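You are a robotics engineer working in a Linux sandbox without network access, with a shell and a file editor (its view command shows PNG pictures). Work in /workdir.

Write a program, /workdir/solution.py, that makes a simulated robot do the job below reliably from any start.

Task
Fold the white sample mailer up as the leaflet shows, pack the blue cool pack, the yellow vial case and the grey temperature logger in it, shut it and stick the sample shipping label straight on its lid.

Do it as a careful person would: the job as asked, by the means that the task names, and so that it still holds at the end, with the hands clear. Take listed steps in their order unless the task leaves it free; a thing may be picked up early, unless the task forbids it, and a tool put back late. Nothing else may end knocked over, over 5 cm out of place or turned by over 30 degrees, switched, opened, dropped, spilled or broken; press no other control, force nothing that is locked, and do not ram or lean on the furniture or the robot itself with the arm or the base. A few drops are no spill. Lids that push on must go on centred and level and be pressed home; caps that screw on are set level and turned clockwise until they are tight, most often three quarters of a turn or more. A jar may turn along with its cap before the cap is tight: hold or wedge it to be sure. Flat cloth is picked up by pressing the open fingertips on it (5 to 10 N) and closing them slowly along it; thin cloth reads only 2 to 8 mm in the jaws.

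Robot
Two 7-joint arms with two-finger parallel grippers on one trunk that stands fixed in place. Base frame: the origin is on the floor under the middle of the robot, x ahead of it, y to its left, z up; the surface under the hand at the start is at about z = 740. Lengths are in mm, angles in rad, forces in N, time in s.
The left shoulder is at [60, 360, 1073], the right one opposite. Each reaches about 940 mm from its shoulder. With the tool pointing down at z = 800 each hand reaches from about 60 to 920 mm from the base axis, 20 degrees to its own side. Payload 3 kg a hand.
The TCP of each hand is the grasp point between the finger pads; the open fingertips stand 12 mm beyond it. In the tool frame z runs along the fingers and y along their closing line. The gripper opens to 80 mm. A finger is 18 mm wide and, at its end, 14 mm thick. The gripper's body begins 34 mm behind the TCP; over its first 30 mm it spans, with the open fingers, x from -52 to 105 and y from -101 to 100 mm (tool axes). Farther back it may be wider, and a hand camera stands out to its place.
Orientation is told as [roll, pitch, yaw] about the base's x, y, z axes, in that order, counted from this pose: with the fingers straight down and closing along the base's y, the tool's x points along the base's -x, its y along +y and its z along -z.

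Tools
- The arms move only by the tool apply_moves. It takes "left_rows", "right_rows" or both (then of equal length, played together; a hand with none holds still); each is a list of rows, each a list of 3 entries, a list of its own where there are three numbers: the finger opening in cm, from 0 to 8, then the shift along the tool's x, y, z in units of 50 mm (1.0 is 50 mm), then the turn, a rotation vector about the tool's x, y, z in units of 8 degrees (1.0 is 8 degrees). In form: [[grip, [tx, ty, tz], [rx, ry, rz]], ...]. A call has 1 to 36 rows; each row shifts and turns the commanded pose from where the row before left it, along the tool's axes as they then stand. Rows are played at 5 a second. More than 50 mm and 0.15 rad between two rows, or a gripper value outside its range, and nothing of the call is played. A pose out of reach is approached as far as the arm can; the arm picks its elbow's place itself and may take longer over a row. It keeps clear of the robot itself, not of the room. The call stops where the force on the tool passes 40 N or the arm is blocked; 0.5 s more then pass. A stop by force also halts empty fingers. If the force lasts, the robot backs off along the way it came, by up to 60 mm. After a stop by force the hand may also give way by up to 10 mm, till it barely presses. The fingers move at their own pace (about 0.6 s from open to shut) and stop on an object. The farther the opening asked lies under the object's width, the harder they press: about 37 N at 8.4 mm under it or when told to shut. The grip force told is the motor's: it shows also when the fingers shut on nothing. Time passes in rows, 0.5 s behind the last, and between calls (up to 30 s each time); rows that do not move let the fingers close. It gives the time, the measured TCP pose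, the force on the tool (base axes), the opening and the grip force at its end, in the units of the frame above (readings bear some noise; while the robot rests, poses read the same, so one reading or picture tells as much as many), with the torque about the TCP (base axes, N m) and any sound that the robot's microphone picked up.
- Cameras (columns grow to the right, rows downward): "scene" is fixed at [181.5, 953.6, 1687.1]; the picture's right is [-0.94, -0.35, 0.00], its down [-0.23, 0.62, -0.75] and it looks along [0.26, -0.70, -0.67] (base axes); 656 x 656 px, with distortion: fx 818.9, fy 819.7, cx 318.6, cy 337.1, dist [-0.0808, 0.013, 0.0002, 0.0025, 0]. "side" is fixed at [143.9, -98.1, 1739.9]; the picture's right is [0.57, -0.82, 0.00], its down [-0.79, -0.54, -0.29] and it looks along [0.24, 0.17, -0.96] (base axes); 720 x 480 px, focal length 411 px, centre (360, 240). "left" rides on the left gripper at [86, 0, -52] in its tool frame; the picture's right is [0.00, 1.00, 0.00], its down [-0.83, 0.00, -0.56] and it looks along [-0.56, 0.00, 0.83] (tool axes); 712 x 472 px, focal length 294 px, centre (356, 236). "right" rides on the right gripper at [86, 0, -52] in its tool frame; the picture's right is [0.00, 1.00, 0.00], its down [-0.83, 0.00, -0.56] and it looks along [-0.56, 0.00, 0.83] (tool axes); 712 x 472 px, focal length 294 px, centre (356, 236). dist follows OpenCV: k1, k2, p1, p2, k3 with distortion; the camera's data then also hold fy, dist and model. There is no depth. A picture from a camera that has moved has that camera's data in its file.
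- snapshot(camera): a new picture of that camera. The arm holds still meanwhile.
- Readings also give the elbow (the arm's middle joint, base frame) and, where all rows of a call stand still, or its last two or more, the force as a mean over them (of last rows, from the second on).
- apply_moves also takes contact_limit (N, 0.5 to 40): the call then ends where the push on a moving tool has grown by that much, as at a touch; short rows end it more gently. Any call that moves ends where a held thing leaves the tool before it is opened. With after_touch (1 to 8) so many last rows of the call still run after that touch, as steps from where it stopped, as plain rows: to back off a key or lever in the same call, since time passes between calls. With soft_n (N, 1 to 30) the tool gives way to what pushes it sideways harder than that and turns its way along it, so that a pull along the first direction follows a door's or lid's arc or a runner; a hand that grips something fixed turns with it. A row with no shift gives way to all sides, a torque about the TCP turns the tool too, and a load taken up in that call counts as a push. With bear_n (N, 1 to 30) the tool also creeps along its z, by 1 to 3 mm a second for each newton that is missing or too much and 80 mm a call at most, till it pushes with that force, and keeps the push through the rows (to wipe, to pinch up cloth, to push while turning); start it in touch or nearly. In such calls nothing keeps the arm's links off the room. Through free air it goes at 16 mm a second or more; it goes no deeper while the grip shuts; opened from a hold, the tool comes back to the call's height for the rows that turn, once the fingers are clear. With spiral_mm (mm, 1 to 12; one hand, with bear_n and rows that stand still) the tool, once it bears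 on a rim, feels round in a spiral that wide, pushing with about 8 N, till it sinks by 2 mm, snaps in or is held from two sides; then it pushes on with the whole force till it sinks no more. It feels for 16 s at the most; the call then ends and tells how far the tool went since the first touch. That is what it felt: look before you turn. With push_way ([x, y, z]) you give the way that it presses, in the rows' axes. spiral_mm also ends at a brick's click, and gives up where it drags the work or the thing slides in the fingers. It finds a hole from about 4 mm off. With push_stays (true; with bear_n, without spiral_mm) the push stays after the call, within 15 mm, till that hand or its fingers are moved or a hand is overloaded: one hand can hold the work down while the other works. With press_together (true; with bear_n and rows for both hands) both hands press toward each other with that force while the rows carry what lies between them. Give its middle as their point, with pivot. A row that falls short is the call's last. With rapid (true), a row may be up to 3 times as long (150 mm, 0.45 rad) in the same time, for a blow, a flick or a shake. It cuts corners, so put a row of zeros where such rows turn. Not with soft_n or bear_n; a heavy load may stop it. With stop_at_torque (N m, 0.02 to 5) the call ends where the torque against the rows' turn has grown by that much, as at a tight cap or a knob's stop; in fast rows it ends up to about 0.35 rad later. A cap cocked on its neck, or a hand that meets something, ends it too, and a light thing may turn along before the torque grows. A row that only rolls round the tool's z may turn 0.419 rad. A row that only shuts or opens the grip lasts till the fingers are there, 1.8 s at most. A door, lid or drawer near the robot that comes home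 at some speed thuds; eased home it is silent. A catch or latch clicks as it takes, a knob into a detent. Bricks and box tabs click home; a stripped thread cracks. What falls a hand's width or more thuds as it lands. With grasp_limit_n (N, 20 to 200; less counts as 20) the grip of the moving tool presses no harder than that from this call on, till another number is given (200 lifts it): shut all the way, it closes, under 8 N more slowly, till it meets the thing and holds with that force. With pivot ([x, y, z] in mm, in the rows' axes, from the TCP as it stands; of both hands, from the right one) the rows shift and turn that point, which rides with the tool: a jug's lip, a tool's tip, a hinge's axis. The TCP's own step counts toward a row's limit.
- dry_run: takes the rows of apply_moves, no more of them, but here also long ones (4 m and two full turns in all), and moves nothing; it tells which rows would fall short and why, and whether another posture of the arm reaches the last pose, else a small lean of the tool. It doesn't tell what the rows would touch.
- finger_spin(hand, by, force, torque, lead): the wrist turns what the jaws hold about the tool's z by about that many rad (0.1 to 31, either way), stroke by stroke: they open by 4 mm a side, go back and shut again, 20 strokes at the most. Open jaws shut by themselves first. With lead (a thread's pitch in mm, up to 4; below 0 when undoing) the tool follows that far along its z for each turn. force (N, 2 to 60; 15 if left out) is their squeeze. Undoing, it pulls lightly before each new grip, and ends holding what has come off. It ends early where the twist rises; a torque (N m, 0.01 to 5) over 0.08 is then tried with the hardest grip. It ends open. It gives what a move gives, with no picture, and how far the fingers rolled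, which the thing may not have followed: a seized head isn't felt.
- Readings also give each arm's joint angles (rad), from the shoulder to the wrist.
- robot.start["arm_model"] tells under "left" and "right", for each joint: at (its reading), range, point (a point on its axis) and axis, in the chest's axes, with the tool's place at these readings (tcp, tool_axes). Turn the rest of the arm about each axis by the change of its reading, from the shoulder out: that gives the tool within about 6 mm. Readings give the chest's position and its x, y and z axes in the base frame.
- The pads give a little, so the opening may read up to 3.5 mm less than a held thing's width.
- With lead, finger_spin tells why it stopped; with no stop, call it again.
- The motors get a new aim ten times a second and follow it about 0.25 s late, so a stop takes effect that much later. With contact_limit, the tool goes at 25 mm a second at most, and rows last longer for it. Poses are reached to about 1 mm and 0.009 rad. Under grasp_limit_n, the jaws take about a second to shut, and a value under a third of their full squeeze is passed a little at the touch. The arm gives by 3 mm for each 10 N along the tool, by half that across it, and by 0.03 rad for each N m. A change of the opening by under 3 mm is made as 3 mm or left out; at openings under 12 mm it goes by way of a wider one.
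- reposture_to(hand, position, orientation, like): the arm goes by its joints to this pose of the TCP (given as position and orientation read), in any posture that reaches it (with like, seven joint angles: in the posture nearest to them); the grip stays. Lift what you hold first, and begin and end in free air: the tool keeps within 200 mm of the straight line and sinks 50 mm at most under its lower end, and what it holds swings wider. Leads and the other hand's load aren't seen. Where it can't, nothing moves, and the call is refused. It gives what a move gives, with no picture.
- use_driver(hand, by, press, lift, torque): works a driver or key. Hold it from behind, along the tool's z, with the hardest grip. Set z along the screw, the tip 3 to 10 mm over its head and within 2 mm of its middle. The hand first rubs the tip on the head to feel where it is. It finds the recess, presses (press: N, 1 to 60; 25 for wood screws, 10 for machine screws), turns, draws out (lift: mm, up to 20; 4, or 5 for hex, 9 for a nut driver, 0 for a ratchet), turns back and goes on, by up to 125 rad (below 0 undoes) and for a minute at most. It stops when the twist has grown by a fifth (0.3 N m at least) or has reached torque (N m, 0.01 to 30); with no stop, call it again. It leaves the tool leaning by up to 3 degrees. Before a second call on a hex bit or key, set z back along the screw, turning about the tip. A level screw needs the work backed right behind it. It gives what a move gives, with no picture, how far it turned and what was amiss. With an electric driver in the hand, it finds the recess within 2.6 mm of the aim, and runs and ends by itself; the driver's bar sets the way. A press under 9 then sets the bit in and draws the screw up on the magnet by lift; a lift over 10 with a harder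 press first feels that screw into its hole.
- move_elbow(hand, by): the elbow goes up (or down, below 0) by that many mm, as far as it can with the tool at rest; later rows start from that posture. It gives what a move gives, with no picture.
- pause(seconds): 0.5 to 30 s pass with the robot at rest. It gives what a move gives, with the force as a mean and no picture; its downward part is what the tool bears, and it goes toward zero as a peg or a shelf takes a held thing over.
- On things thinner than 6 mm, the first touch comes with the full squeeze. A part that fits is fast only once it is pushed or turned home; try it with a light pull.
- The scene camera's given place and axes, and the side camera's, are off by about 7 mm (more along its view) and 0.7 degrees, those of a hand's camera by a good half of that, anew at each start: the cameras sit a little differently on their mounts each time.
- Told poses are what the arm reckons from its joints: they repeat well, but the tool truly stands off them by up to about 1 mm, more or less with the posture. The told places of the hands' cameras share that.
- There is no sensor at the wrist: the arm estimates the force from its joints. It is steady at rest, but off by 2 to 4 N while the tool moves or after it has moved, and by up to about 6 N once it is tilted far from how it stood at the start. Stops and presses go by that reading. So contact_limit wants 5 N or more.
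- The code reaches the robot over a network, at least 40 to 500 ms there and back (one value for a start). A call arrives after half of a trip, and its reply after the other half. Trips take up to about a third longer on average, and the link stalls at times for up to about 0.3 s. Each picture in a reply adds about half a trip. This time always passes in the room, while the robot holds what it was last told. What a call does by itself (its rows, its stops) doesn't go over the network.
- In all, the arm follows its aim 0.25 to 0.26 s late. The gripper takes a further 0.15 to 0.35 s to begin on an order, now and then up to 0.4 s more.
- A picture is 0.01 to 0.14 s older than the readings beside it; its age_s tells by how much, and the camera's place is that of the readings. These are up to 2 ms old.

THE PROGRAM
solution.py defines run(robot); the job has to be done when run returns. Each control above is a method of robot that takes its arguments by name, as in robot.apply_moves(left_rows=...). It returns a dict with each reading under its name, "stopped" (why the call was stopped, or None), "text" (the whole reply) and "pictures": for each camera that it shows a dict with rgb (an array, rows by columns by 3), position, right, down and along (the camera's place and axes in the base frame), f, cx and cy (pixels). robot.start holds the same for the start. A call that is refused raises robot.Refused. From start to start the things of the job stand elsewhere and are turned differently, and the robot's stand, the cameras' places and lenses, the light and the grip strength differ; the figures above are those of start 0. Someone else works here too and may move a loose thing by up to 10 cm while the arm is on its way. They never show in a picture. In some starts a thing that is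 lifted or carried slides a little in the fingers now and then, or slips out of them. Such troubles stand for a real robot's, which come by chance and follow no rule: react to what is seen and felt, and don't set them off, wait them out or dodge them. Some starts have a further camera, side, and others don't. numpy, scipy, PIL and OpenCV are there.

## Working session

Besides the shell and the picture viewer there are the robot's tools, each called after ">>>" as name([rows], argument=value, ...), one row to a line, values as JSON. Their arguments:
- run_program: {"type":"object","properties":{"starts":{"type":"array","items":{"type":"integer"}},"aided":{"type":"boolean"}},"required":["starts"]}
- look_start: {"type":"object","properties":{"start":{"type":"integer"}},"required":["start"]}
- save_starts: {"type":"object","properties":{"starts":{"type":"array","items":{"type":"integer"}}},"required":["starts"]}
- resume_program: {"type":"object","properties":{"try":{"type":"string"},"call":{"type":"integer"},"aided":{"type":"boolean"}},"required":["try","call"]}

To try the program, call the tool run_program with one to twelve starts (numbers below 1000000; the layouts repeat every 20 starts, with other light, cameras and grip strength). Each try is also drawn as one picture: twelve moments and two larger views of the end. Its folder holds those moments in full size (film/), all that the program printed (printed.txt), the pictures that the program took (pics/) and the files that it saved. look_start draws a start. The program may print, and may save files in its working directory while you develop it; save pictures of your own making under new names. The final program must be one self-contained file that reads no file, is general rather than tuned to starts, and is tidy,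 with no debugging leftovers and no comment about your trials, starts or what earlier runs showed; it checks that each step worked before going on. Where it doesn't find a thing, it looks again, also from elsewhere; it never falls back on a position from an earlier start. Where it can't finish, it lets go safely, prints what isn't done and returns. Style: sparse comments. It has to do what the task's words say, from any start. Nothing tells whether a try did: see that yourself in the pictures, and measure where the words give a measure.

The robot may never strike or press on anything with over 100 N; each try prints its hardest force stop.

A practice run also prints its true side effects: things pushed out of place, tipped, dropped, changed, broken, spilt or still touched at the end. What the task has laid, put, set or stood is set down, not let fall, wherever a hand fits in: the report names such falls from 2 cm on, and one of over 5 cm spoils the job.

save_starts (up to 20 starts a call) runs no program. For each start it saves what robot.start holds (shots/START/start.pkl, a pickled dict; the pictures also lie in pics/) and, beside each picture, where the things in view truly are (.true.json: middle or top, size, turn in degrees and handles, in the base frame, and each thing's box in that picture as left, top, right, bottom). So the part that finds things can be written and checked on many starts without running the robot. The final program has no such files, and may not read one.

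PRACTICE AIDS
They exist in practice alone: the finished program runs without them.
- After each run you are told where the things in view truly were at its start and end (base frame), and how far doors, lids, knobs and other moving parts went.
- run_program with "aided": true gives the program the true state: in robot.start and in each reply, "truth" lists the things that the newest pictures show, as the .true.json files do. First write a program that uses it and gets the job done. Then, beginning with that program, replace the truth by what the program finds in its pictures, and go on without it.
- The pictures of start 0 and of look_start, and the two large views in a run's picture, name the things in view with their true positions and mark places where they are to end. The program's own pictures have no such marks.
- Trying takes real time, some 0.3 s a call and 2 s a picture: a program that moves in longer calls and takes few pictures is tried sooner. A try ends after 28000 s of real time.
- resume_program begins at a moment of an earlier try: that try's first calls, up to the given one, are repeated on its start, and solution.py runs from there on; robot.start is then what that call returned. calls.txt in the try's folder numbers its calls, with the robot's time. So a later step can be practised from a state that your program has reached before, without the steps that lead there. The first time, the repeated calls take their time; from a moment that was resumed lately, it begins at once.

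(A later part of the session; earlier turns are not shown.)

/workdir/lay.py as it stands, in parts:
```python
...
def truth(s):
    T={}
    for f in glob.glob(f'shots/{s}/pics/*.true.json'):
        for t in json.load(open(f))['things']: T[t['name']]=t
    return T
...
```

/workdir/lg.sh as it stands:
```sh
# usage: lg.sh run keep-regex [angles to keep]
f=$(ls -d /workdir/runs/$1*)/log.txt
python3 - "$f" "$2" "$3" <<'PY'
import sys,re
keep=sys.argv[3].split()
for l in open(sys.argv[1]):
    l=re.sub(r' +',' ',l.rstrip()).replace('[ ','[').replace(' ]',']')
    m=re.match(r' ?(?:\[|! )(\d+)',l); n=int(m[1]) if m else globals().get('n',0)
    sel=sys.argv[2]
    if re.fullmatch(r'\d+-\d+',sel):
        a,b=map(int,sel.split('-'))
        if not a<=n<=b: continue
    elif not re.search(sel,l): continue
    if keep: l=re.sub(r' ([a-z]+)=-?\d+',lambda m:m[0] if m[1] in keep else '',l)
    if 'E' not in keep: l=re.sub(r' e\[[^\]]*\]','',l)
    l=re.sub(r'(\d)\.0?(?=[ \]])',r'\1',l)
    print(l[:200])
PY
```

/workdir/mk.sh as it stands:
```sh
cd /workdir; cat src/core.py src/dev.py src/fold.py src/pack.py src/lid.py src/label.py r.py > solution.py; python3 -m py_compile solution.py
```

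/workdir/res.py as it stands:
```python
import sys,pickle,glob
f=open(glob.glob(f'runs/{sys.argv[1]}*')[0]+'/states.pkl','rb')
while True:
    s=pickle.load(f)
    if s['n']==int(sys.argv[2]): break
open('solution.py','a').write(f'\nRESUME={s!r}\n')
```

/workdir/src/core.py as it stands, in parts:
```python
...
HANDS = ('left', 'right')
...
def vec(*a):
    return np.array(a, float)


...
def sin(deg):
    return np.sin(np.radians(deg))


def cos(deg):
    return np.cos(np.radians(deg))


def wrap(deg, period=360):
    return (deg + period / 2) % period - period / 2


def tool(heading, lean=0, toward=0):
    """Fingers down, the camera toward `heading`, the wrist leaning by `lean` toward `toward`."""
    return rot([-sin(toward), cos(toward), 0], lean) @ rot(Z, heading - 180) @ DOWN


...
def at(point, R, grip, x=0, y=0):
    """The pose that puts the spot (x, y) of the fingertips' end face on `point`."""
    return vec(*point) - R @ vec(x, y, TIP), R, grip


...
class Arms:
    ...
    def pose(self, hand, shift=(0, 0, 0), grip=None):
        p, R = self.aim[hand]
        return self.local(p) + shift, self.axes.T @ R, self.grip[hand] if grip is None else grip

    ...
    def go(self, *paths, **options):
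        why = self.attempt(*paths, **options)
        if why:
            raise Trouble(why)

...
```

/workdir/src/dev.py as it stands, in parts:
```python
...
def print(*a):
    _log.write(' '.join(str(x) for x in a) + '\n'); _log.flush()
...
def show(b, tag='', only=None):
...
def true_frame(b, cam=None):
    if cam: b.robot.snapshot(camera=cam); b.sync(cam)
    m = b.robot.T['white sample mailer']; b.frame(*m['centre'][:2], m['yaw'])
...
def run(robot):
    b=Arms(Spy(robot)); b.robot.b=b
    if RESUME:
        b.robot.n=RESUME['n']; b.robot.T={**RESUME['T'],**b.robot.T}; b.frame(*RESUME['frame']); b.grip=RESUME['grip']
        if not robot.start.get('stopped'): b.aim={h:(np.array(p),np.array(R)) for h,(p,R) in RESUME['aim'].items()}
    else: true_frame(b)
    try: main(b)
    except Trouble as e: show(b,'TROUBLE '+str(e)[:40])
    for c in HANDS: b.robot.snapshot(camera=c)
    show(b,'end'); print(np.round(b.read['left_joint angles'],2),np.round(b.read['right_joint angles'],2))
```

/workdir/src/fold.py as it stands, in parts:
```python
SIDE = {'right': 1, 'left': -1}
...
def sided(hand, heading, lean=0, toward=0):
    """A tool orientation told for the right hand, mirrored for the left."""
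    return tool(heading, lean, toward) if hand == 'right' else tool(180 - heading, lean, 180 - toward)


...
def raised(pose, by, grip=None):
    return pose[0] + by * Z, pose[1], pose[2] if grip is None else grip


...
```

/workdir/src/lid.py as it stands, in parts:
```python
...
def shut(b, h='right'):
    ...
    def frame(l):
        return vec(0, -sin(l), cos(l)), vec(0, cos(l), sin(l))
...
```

>>> resume_program(try="046_start11", call=1, aided=true)

```text
start 11: the program ran to its end; ended at 10 s after 3 calls; force stops 0; side effects: none; picture: runs/049_start11/film.png
truly, at the start (base frame, mm): white sample mailer middle [461.0, -40.0, 741.0], turned -95.0 degrees; blue cool pack middle [453.0, 276.0, 748.0], turned -2.0 degrees; white sample mailer inside top [465.0, -40.0, 743.0], turned -95.0 degrees; yellow vial case middle [680.0, 150.0, 749.0], turned -160.0 degrees; grey temperature logger middle [466.0, -414.0, 748.0], turned 57.0 degrees; sample shipping label middle [649.0, -354.0, 815.0], turned -106.0 degrees; white sample mailer left back ear middle [553.0, 68.0, 741.0], turned to 0.0 degrees (shut 90.0, open 0.0); white sample mailer left lid wing middle [639.0, 50.0, 741.0], turned to 0.0 degrees (shut 90.0, open 0.0); white sample mailer left inner wall middle [475.0, 146.0, 741.0], turned to 0.0 degrees (shut 90.0, open 0.0); white sample mailer left wall top middle [473.0, 115.0, 741.0], turned to 0.0 degrees (shut 90.0, open 0.0); white sample mailer left outer wall middle [470.0, 82.0, 741.0], turned to -0.0 degrees (shut 90.0, open 0.0); label feeder middle [690.0, -366.0, 777.0], turned -106.0 degrees; white sample mailer right inner wall middle [446.0, -226.0, 741.0], turned to 0.0 degrees (shut 90.0, open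 0.0); white sample mailer right wall top middle [448.0, -194.0, 741.0], turned to 0.0 degrees (shut 90.0, open 0.0); white sample mailer right back ear middle [535.0, -161.0, 741.0], turned to 0.0 degrees (shut 90.0, open 0.0); white sample mailer lid middle [630.0, -53.0, 741.0], turned to -0.0 degrees (shut 90.0, open 0.0)
truly, at the end (base frame, mm): white sample mailer middle [386.0, 77.0, 742.0], turned -110.0 degrees; blue cool pack middle [449.0, 318.0, 748.0], turned -15.0 degrees; white sample mailer inside top [389.0, 76.0, 744.0], turned -110.0 degrees; yellow vial case middle [680.0, 150.0, 749.0], turned -160.0 degrees; grey temperature logger middle [466.0, -414.0, 748.0], turned 57.0 degrees; sample shipping label middle [649.0, -354.0, 815.0], turned -106.0 degrees; white sample mailer left back ear middle [504.0, 156.0, 743.0], turned to -1.3 degrees (shut 90.0, open 0.0); white sample mailer left lid wing middle [581.0, 116.0, 743.0], turned to 0.0 degrees (shut 90.0, open 0.0); white sample mailer left inner wall middle [450.0, 253.0, 742.0], turned to -0.2 degrees (shut 90.0, open 0.0); white sample mailer left wall top middle [439.0, 223.0, 742.0], turned to -0.1 degrees (shut 90.0, open 0.0); white sample mailer left outer wall middle [428.0, 192.0, 742.0], turned to -0.3 degrees (shut 90.0, open 0.0); white sample mailer back wall middle [466.0, 48.0, 743.0], turned to -0.5 degrees (shut 90.0, open 0.0); white sample mailer lid middle [545.0, 19.0, 742.0], turned to -0.3 degrees (shut 90.0, open 0.0); white sample mailer left front ear middle [346.0, 214.0, 741.0], turned to 0.4 degrees (shut 90.0, open 0.0); white sample mailer tuck flap middle [620.0, -8.0, 742.0], turned to 0.0 degrees (shut 90.0, open 0.0); white sample mailer front wall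 middle [306.0, 106.0, 741.0], turned to -1.2 degrees (shut 90.0, open 0.0)
truly, parts that move: white sample mailer left back ear turns from 90 (shut) to 0 (open) degrees: 0 at the start, -1.3 to 0 on the way, -1.3 at the end; white sample mailer left lid wing turns from 90 (shut) to 0 (open) degrees: 0 at the start, 0 to 0 on the way, 0 at the end; white sample mailer left inner wall turns from 90 (shut) to 0 (open) degrees: 0 at the start, -0.2 to 0 on the way, -0.2 at the end; white sample mailer left wall top turns from 90 (shut) to 0 (open) degrees: 0 at the start, -0.1 to 0 on the way, -0.1 at the end; white sample mailer left outer wall turns from 90 (shut) to 0 (open) degrees: -0 at the start, -0.3 to -0 on the way, -0.3 at the end; white sample mailer right inner wall turns from 90 (shut) to 0 (open) degrees: 0 at the start, 0 to 0 on the way, 0 at the end; white sample mailer right wall top turns from 90 (shut) to 0 (open) degrees: 0 at the start, 0 to 0 on the way, 0 at the end; white sample mailer right back ear turns from 90 (shut) to 0 (open) degrees: 0 at the start, 0 to 0 on the way, 0 at the end
```

```bash
cd /workdir; cp r.py r_lid.py; cat > r.py <<'E'
def main(b):
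    true_frame(b,'right');show(b)
    shut(b)
E
./mk.sh; python3 res.py 048_start11 265; sed -n 262,268p runs/048_start11/calls.txt; wc -l runs/048_start11/calls.txt
```

```text
262 596.4 s apply_moves
263 597.6 s apply_moves
264 600.5 s apply_moves
265 601.9 s apply_moves
266 602.0 s snapshot
267 603.5 s apply_moves
268 605.6 s apply_moves
294 runs/048_start11/calls.txt
```

>>> resume_program(try="048_start11", call=265, aided=true)

```text
start 11: the program ran to its end; ended at 667 s after 29 calls; force stops 0; side effects: none; picture: runs/050_start11/film.png
truly, at the start (base frame, mm): white sample mailer middle [461.0, -40.0, 741.0], turned -95.0 degrees; blue cool pack middle [453.0, 276.0, 748.0], turned -2.0 degrees; white sample mailer inside top [465.0, -40.0, 743.0], turned -95.0 degrees; yellow vial case middle [680.0, 150.0, 749.0], turned -160.0 degrees; grey temperature logger middle [466.0, -414.0, 748.0], turned 57.0 degrees; sample shipping label middle [649.0, -354.0, 815.0], turned -106.0 degrees; white sample mailer left back ear middle [553.0, 68.0, 741.0], turned to 0.0 degrees (shut 90.0, open 0.0); white sample mailer left lid wing middle [639.0, 50.0, 741.0], turned to 0.0 degrees (shut 90.0, open 0.0); white sample mailer left inner wall middle [475.0, 146.0, 741.0], turned to 0.0 degrees (shut 90.0, open 0.0); white sample mailer left wall top middle [473.0, 115.0, 741.0], turned to 0.0 degrees (shut 90.0, open 0.0); white sample mailer left outer wall middle [470.0, 82.0, 741.0], turned to -0.0 degrees (shut 90.0, open 0.0); label feeder middle [690.0, -366.0, 777.0], turned -106.0 degrees; white sample mailer right inner wall middle [446.0, -226.0, 741.0], turned to 0.0 degrees (shut 90.0, open 0.0); white sample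 mailer right wall top middle [448.0, -194.0, 741.0], turned to 0.0 degrees (shut 90.0, open 0.0); white sample mailer right back ear middle [535.0, -161.0, 741.0], turned to 0.0 degrees (shut 90.0, open 0.0); white sample mailer lid middle [630.0, -53.0, 741.0], turned to -0.0 degrees (shut 90.0, open 0.0)
truly, at the end (base frame, mm): white sample mailer middle [511.0, 13.0, 741.0], turned -90.0 degrees; yellow vial case middle [509.0, -34.0, 752.0], turned 179.0 degrees; sample shipping label middle [649.0, -354.0, 815.0], turned -106.0 degrees; white sample mailer left wall top middle [510.0, 103.0, 799.0], turned to 93.7 degrees (shut 90.0, open 0.0); white sample mailer left outer wall middle [510.0, 107.0, 771.0], turned to 89.5 degrees (shut 90.0, open 0.0); white sample mailer left inner wall middle [510.0, 99.0, 771.0], turned to 85.5 degrees (shut 90.0, open 0.0); white sample mailer left lid wing middle [511.0, 91.0, 776.0], turned to 99.8 degrees (shut 90.0, open 0.0); white sample mailer lid middle [511.0, 13.0, 797.0], turned to 91.1 degrees (shut 90.0, open 0.0); white sample mailer front wall middle [454.0, 13.0, 770.0], turned to 89.1 degrees (shut 90.0, open 0.0); white sample mailer tuck flap middle [457.0, 13.0, 769.0], turned to 88.4 degrees (shut 90.0, open 0.0); white sample mailer right wall top middle [511.0, -77.0, 800.0], turned to 87.6 degrees (shut 90.0, open 0.0); white sample mailer right front ear middle [479.0, -77.0, 770.0], turned to 89.5 degrees (shut 90.0, open 0.0); white sample mailer right lid wing middle [511.0, -68.0, 776.0], turned to 93.8 degrees (shut 90.0, open 0.0); white sample mailer right inner wall middle [511.0, -73.0, 771.0], turned to 91.7 degrees (shut 90.0, open 0.0); white sample mailer right outer wall middle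 [511.0, -80.0, 771.0], turned to 89.5 degrees (shut 90.0, open 0.0); white sample mailer back wall middle [566.0, 13.0, 771.0], turned to 91.3 degrees (shut 90.0, open 0.0)
truly, parts that move: white sample mailer left back ear turns from 90 (shut) to 0 (open) degrees: 0 at the start, 0 to 0 on the way, 0 at the end; white sample mailer left lid wing turns from 90 (shut) to 0 (open) degrees: 0 at the start, 0 to 172 on the way, 99.8 at the end; white sample mailer left inner wall turns from 90 (shut) to 0 (open) degrees: 0 at the start, 0 to 89.5 on the way, 85.5 at the end; white sample mailer left wall top turns from 90 (shut) to 0 (open) degrees: 0 at the start, 0 to 94.9 on the way, 93.7 at the end; white sample mailer left outer wall turns from 90 (shut) to 0 (open) degrees: -0 at the start, -0 to 90.3 on the way, 89.5 at the end; white sample mailer right inner wall turns from 90 (shut) to 0 (open) degrees: 0 at the start, 0 to 91.7 on the way, 91.7 at the end; white sample mailer right wall top turns from 90 (shut) to 0 (open) degrees: 0 at the start, 0 to 87.8 on the way, 87.6 at the end; white sample mailer right back ear turns from 90 (shut) to 0 (open) degrees: 0 at the start, 0 to 89.5 on the way, 89.5 at the end
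```

```bash
cd /workdir; ./lg.sh 050 "228-330" "bw l tf llw rlw"; tail -5 runs/050*/printed.txt
```

```text
[266] l[-196.3 27.5 135.8] F[1 1 -2] g70 r[31.4 -59.8 272.2] F[2 1 1] g79 | box [0 0 1] y0 t0 bw=90 llw=100 rlw=94 tf=52
[268] l[-100.3 -0.3 71.6] F[1 0 1] g62 | box [0 0 1] y0 t0 bw=90 llw=100 rlw=94 tf=52
[269 held] l[-99.3 1.3 71] F[1 0 16] g62 | box [0 0 1] y0 t0 bw=90 llw=100 rlw=94 tf=52
[270] l[-99 1.2 70.7] F[2 0 16] g62 r[-0.6 27.3 168.4] F[3 -2 2] g79 | box [0 0 1] y0 t0 bw=90 llw=100 rlw=94 tf=52
[271 30] l[-98.9 1.5 70.7] F[2 0 16] g62 r[0.2 -30.2 157.2] F[5 2 0] g80 | box [0 0 2] y0 t0 bw=91 llw=100 l=27 rlw=94 tf=52
[272 40] l[-98.9 1.4 70.7] F[2 0 16] g62 r[-0.6 -45.6 147.9] F[3 4 2] g80 | box [0 0 1] y0 t0 bw=91 llw=100 l=38 rlw=94 tf=52
[273 56] l[-98.9 1.4 70.7] F[2 0 16] g62 r[-0.3 -63.6 128.1] F[2 1 3] g80 | box [0 0 1] y0 t0 bw=91 llw=100 l=54 rlw=94 tf=52
[274 over] l[-98.9 1.4 70.7] F[2 0 16] g62 r[0.1 -45.7 127.6] F[4 0 2] g44 | box [-0 -1 1] y0 t0 bw=91 llw=100 l=54 rlw=94 tf=52
[275 (56, 65, 34, 0)] l[-99 1.3 70.7] F[2 0 16] g62 r[-0.2 -37.3 118] F[1 -1 3] g57 | box [-0 -1 1] y0 t0 llw=100 l=54 rlw=94 tf=66
[276 (56, 80, 34, 8)] l[-98.6 1.7 70.5] F[2 1 16] g59 r[-0 -36.2 114.7] F[4 0 2] g50 | box [-0 -1 1] y0 t0 llw=100 l=54 rlw=94 tf=81
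[277 (56, 95, 34, 16)] l[-98.6 1.7 70.4] F[2 1 16] g59 r[-0.6 -34.6 111.5] F[0 -2 2] g46 | box [-0 -1 1] y0 t0 llw=100 l=54 rlw=94 tf=94
[278 (57, 112, 34, 25)] l[-98.7 1.7 70.4] F[2 1 16] g59 r[-0.5 -32.8 107.1] F[2 -3 4] g40 | box [0 0 1] y0 t0 llw=100 l=57 rlw=94 tf=108
[279 (62, 113, 33, 25)] l[-98.7 1.7 70.4] F[1 1 16] g59 r[-0.6 -33.5 100.8] F[2 -3 6] g40 | box [0 0 1] y0 t0 llw=100 l=62 rlw=94 tf=108
[280 (67, 110, 31, 25)] l[-98.7 1.7 70.4] F[2 1 16] g59 r[-0.8 -36.2 93.5] F[2 -2 5] g40 | box [0 0 1] y0 t0 llw=100 l=67 rlw=94 tf=105
[281 (72, 105, 27, 25)] l[-98.7 1.7 70.4] F[2 1 16] g59 r[-0.8 -38.9 88.4] F[2 -1 3] g40 | box [0 0 1] y0 t0 llw=100 l=71 rlw=94 tf=102
[282] l[-98.7 1.7 70.4] F[2 1 16] g59 r[-0.2 -61.4 82.2] F[1 1 2] g70 | box [0 0 1] y0 t0 llw=100 l=71 rlw=94 tf=102
[283 (78, 70, 88, 16)] l[-98.7 1.7 70.4] F[1 1 17] g59 r[-0.4 -67 82.6] F[2 3 2] g71 | box [0 0 1] y0 t0 llw=100 l=76 rlw=94 tf=101
[284 (84, 70, 90, 10)] l[-98.7 1.7 70.4] F[1 1 16] g59 r[-0.1 -70 77] F[2 2 1] g70 | box [0 0 1] y0 t0 llw=100 l=82 rlw=94 tf=97
[285 (90, 70, 92, 10)] l[-98.7 1.7 70.4] F[1 1 17] g59 r[-0.5 -72.6 68.1] F[4 3 1] g71 | box [0 0 1] y0 t0 llw=100 l=88 rlw=94 tf=92
[286 (92, 70, 94, 10)] l[-98.7 1.7 70.4] F[1 1 17] g59 r[-0 -74.7 65] F[3 2 2] g71 | box [0 0 1] y0 t0 llw=100 l=90 rlw=94 tf=90
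[287 home] l[-98.7 1.7 70.4] F[1 1 16] g59 r[-0.4 -76.5 62.5] F[5 4 4] g71 | box [0 0 1] y0 t0 llw=100 l=91 rlw=94 tf=88
[289 up] l[-98.7 1.7 70.4] F[1 1 16] g59 r[-0.1 -76.5 90.4] F[1 -1 -2] g70 | box [-0 -1 1] y0 t0 bw=91 llw=100 l=91 tf=88
[292 shut] l[-191.8 -2.5 134.6] F[2 1 -1] g59 r[-0 -76.2 190.3] F[2 1 0] g70 | box [0 0 1] y0 t0 llw=100 l=91 rlw=94 tf=88
[294 end] l[-191.8 -2.5 134.6] F[2 1 -1] g59 r[-0 -76.2 190.3] F[2 1 0] g70 | box [0 0 1] y0 t0 llw=100 l=91 rlw=94 tf=88
```

```bash
cd /workdir; cat fake.py | head -50; python3 - <<'E'
from lay import truth
import pickle,numpy as np
for s in range(20):
    T=truth(s);S=pickle.load(open(f'shots/{s}/start.pkl','rb'))
    g=lambda n:(f"({T[n]['centre'][0]:.0f},{T[n]['centre'][1]:.0f},{T[n]['yaw']:.0f})" if n in T else '-')
    print(s,*[g(n) for n in ('white sample mailer','blue cool pack','yellow vial case','grey temperature logger','label feeder','sample shipping label')],np.round(S['left_position']).astype(int),np.round(S['right_position']).astype(int),'side' in S['pictures'])
print(set(n for s in range(20) for n in truth(s) if 'white sample mailer ' not in n))
E
```

```text
import sys,re
from fitarm import *
import fitarm
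XA=np.load('arm.npy')
class Fake:
    class Refused(Exception): pass
    def __init__(s):
        s.q={h:np.array(M[h]['at']) for h in HANDS};s.p={h:fk(h,s.q[h])[:2] for h in HANDS};s.g={h:80 for h in HANDS};s.start=s.state();s.worst=[]
    def state(s):
        d=dict(stopped=None,text='',clock=0)
        for h in HANDS:
            d[h+'_position']=s.p[h][0];d[h+'_orientation']=Rotation.from_matrix(s.p[h][1]@DOWN.T).as_euler('xyz');d[h+'_opening']=s.g[h];d[h+'_force']=np.zeros(3)
        return d
    def frames(s,h):
        P,Q,J=fk(h,s.q[h]);w=J[4][1]+C;a5,a6,a7=J[4][0],J[5][0],J[6][0]
        return [(P,Q),(w,np.array([np.cross(a6,a7),a6,a7]).T),(w,np.array([np.cross(a6,a5),a6,a5]).T)]
    def apply_moves(s,**kw):
        rows={h:kw[h+'_rows'] for h in HANDS if h+'_rows' in kw};G=999;Jm=(9,0,0);W=999
        for k in range(len(next(iter(rows.values())))):
            for h,r in rows.items():
                g,t,w=r[k];p,R=s.p[h];s.p[h]=p+R@np.array(t)*50,R@Rotation.from_rotvec(np.array(w)*np.radians(8)).as_matrix();s.g[h]=g*10
                assert np.linalg.norm(t)<=1.001 and np.linalg.norm(w)*np.radians(8)<=0.1501,('row too long',t,w)
                q=s.q[h].copy();q[2]+=0.15*(M[h]['at'][2]-q[2]);q=s.q[h]=ik(h,*s.p[h],q);rg=np.array(M[h]['range']);m=np.minimum(q-rg[:,0],rg[:,1]-q)
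                Jm=min(Jm,(round(m.min(),2),h,int(m.argmin())+1));F=s.frames(h);W=min(W,F[1][0][0],F[0][0][0]-210*F[0][1][0,2])
            G=min(G,gap(XA,pack([(s.frames('left'),s.frames('right'))]))[0])
        f=sys._getframe()
        while f.f_back and f.f_code.co_filename!='steps' or f.f_code.co_name in('go','bear','move','hold','unhold'): f=f.f_back
        if G<LIM or Jm[0]<0.08 or W<150: print(f'{f.f_code.co_name}:{f.f_lineno} gap {G:.0f}',Jm if Jm[0]<0.08 else '',f'wrist x {W:.0f}' if W<150 else '')
        return s.state()
    def pause(s,**k): return s.state()
    snapshot=pause
LIM=25
NOM={'lid':20,'front wall':90,'back wall':90,'left outer wall':33,'right outer wall':33}
show=lambda *a,**k:None;true_frame=lambda *a:None;ang=lambda b,n:NOM[n]
exec(compile(''.join(open('src/'+f+'.py').read() for f in ('fold','pack','lid','label'))+open('r.py').read(),'steps','exec'))
Fake.Refused=Exception
for x,y in eval(sys.argv[1]):
    print('--',x,y);b=Arms(Fake());b.frame(x,y,-90);exec(sys.argv[2])
0 (464,91,158) (446,342,-174) (625,240,18) (388,-285,-81) (587,-289,-123) (551,-265,-123) [453 245 984] [ 601 -151  998] True
1 (587,-76,-67) (766,316,-46) (710,187,-67) (625,-384,77) - (793,-368,-89) [ 643  225 1022] [ 504 -240 1015] True
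2 (470,37,-108) (681,200,-9) (581,329,-15) (475,-452,-126) (630,-364,-115) (591,-346,-115) [ 471  224 1026] [ 593 -331  987] True
3 (574,-62,-72) (537,258,-130) (781,265,170) (543,-330,-169) - (709,-341,-67) [ 665  209 1031] [ 516 -268 1067] True
4 (574,122,-81) (521,375,-79) (676,420,-104) (626,-238,97) (741,-206,-102) (699,-197,-102) [ 475  289 1034] [ 604 -148 1070] True
5 (409,-113,-84) (373,233,-92) (599,146,143) (414,-431,45) (544,-367,-67) (504,-383,-67) [ 483   40 1001] [ 518 -347 1079] True
6 (579,-152,-80) (547,238,97) (758,78,-4) (585,-486,-52) (733,-374,-94) (690,-371,-94) [ 652  107 1033] [ 491 -412 1030] True
7 (423,-65,-65) (331,261,144) (623,226,-119) (459,-360,134) (622,-319,-121) (585,-297,-121) [ 622  197 1076] [ 589 -306  984] True
8 (559,-40,-116) (605,255,138) (743,270,-115) (578,-400,-96) - (683,-377,-75) [ 533  156 1063] [ 455 -252 1018] True
9 (518,-63,-114) (581,329,-156) (709,121,87) (471,-332,-167) (680,-344,-123) (644,-321,-123) [ 610  133 1064] [ 584 -361 1085] True
10 (484,-27,-63) (489,347,166) (658,286,-74) (479,-288,-115) (701,-269,-67) (661,-286,-67) [ 585  254 1062] [ 523 -290 1048] True
11 (461,-40,-95) (453,276,-2) (680,150,-160) (466,-414,57) (690,-366,-106) (649,-354,-106) [ 601  125 1060] [ 528 -291 1082] True
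12 (388,-9,-87) (393,365,-131) (517,300,43) (356,-286,-38) (549,-250,-81) (507,-257,-81) [ 638  258 1056] [ 553 -270 1014] True
13 (505,-28,-120) (530,316,46) (452,208,-48) (471,-446,-97) (674,-333,-67) (635,-350,-67) [642 246 977] [ 581 -387 1079] True
14 (459,-130,-94) (487,257,22) (668,120,42) (394,-423,53) - (602,-366,-66) [480  69 991] [ 429 -376 1049] True
15 (542,-59,-105) (492,252,-171) (753,144,7) (512,-347,4) - (775,-297,-116) [ 483  189 1061] [ 500 -288 1079] True
16 (650,-53,125) (537,243,101) (817,65,-72) (517,-356,-107) (693,-419,-64) (654,-437,-64) [ 663  125 1065] [ 588 -358 1029] True
17 (437,33,-90) (693,344,105) (604,224,27) (412,-343,36) (707,-274,-73) (666,-287,-73) [ 529  227 1082] [ 513 -193 1044] True
18 (536,30,-65) (498,329,-137) (685,307,175) (555,-250,-26) (710,-272,-65) (671,-290,-65) [ 581  216 1035] [ 570 -203 1014] True
19 (460,-79,-113) (451,214,-174) (619,245,21) (472,-433,-126) (660,-385,-78) (618,-394,-78) [ 594  126 1076] [ 540 -282  985] True
{'label feeder', 'sample shipping label', 'white sample mailer', 'grey temperature logger', 'mailer leaflet', 'blue cool pack', 'yellow vial case'}
```

```bash
cd /workdir; python3 top.py
```

```text
(no output)
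```

View /workdir/v/a.png

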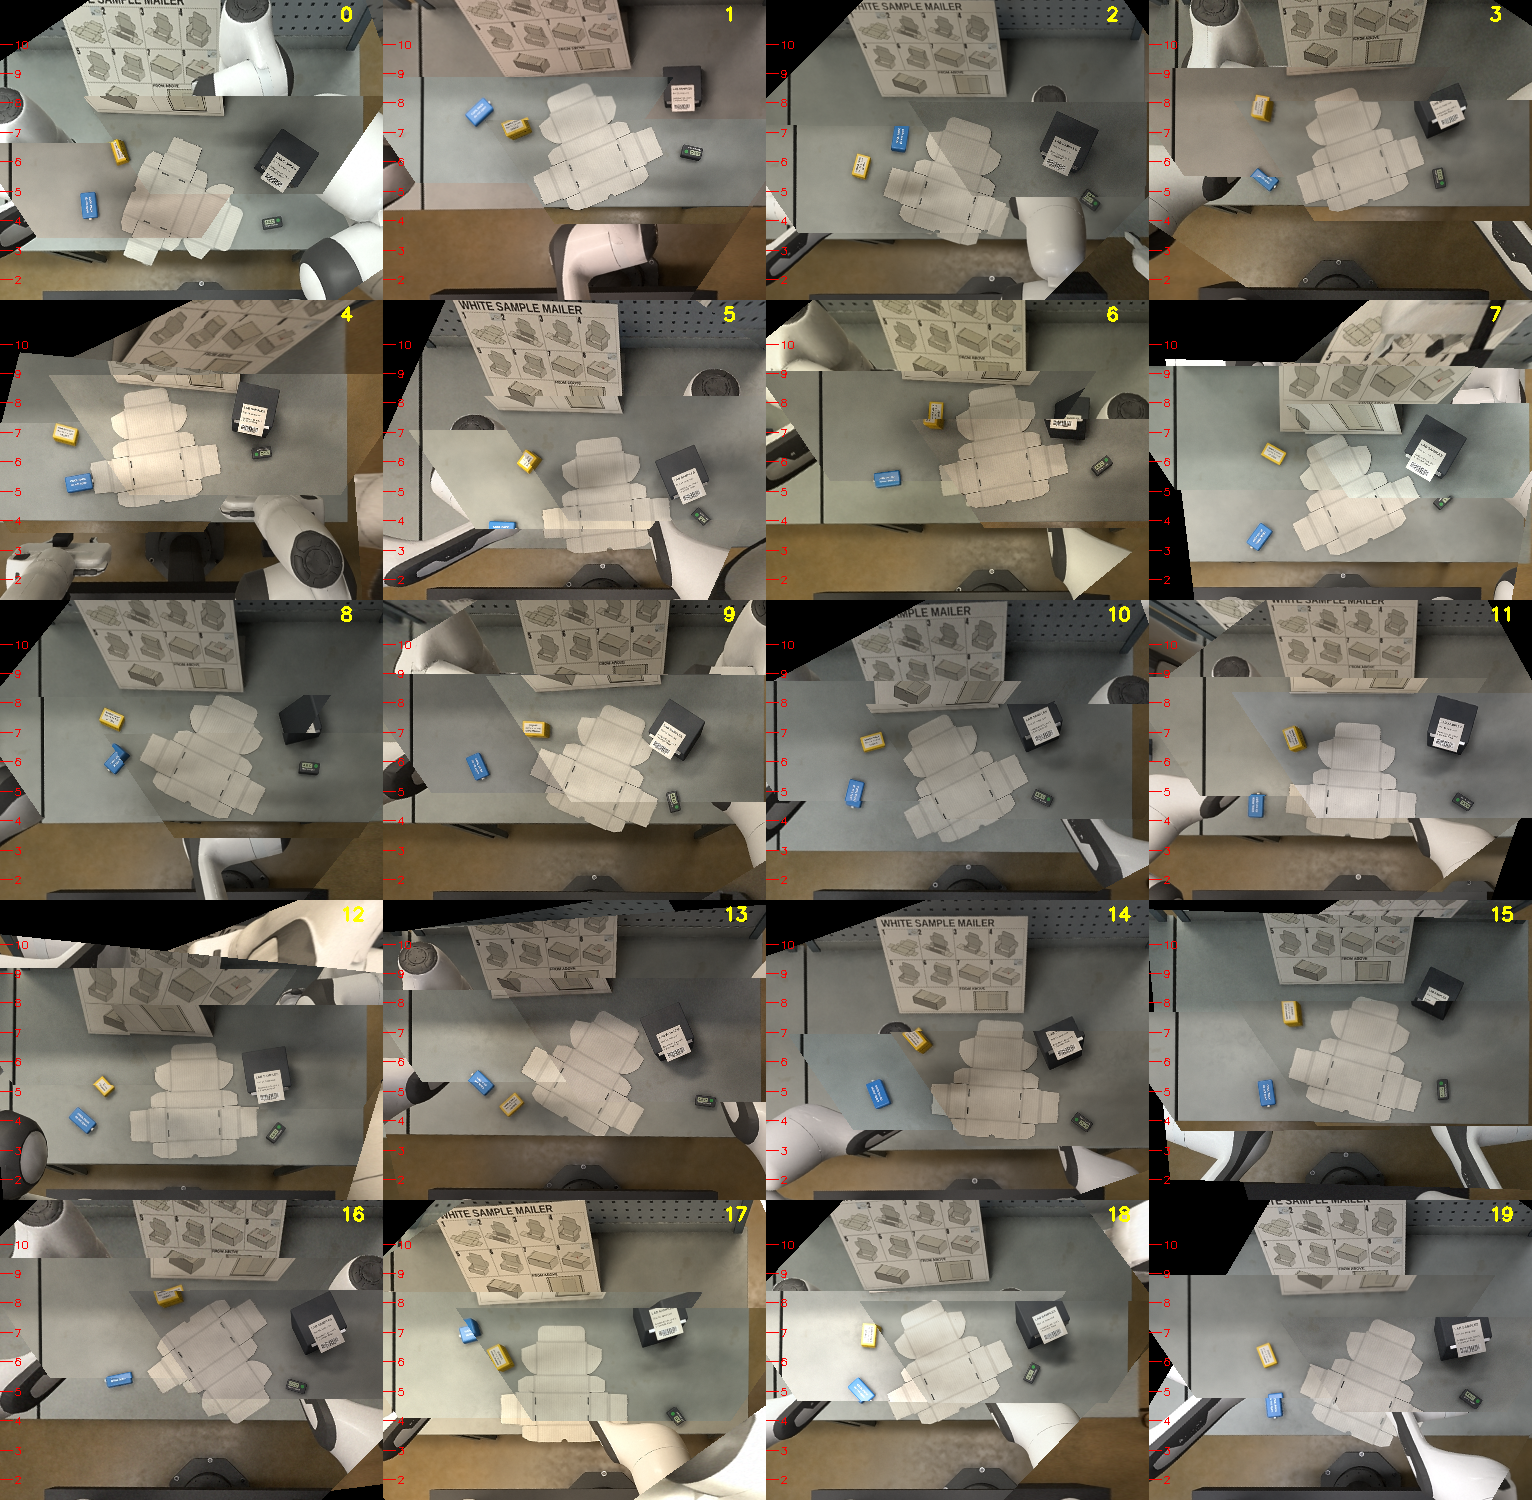

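```bash
cd /workdir; cp r.py r_shut.py; cp -r src old/src_050; cat > r.py <<'E'
def main(b):
    m=(*b.origin[:2],b.yaw); c=b.origin+b.axes@vec(0,70,0)
    b.frame(520,0,-90)
    S=lambda h: at((SIDE[h]*390,0,300),sided(h,0,8,180),80)
    b.go({h:[raised(b.pose(h),max(0,300-b.pose(h)[0][2]),80),S(h)] for h in HANDS})
    for h in HANDS: b.robot.snapshot(camera=h)
    for h in HANDS:
        b.frame(*c[:2],-90)
        for a in (45,-45,-135):
            b.go({h:at((SIDE[h]*70*cos(a),70*sin(a),220),sided(h,a),80)}); b.robot.snapshot(camera=h); b.robot.snapshot
        b.frame(520,0,-90); b.go({h:S(h)})
    T=b.robot.T
    for h,n in (('left','blue cool pack'),('left','yellow vial case'),('right','grey temperature logger')):
        if n not in T: continue
        mid=150 if h=='left' else 210
        b.frame(*T[n]['centre'][:2],mid+wrap(T[n]['yaw']-mid,180)+90)
        b.go({h:[at((0,-14,280),tool(-90),80),at((0,-14,130),tool(-90),80)]}); b.robot.snapshot(camera=h); b.go({h:at((0,-14,280),tool(-90),80)})
        b.frame(520,0,-90); b.go({h:S(h)})
    L=T['sample shipping label']; b.frame(*L['centre'][:2],L['yaw'])
    b.go({'right':at((0,-20,280),tool(-90),80)}); b.go({'right':at((0,-20,190),tool(-90),80)}); b.robot.snapshot(camera='right')
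E
python3 - <<'E'
from lay import truth
for s in (7,16,8,12): print(truth(s).get('mailer leaflet'))
E
sed -i "s/    for c in HANDS: b.robot.snapshot(camera=c)/    pass/" src/dev.py; ./mk.sh
python3 - <<'E'
s=open('/workdir/r.py').read().replace("at((0,-14,130),tool(-90),80)","at((0,-14,130 if T[n]['centre'][0]<740 and n[0]!='y' else 190),tool(-90),80)")
open('/workdir/r.py','w').write(s)
E
./mk.sh
```

```text
{'name': 'mailer leaflet', 'centre': [794.0, -6.0, 873.0], 'size': [420.0, 193.0, 265.0], 'yaw': -91.0, 'tilt': 0, 'foot_top_z': [740.0, 1005.0], 'box': [0, 177, 365, 439]}
None
None
{'name': 'mailer leaflet', 'centre': [791.0, 142.0, 873.0], 'size': [420.0, 193.0, 265.0], 'yaw': -92.0, 'tilt': 0, 'foot_top_z': [740.0, 1005.0], 'box': [0, 161, 457, 448]}
```

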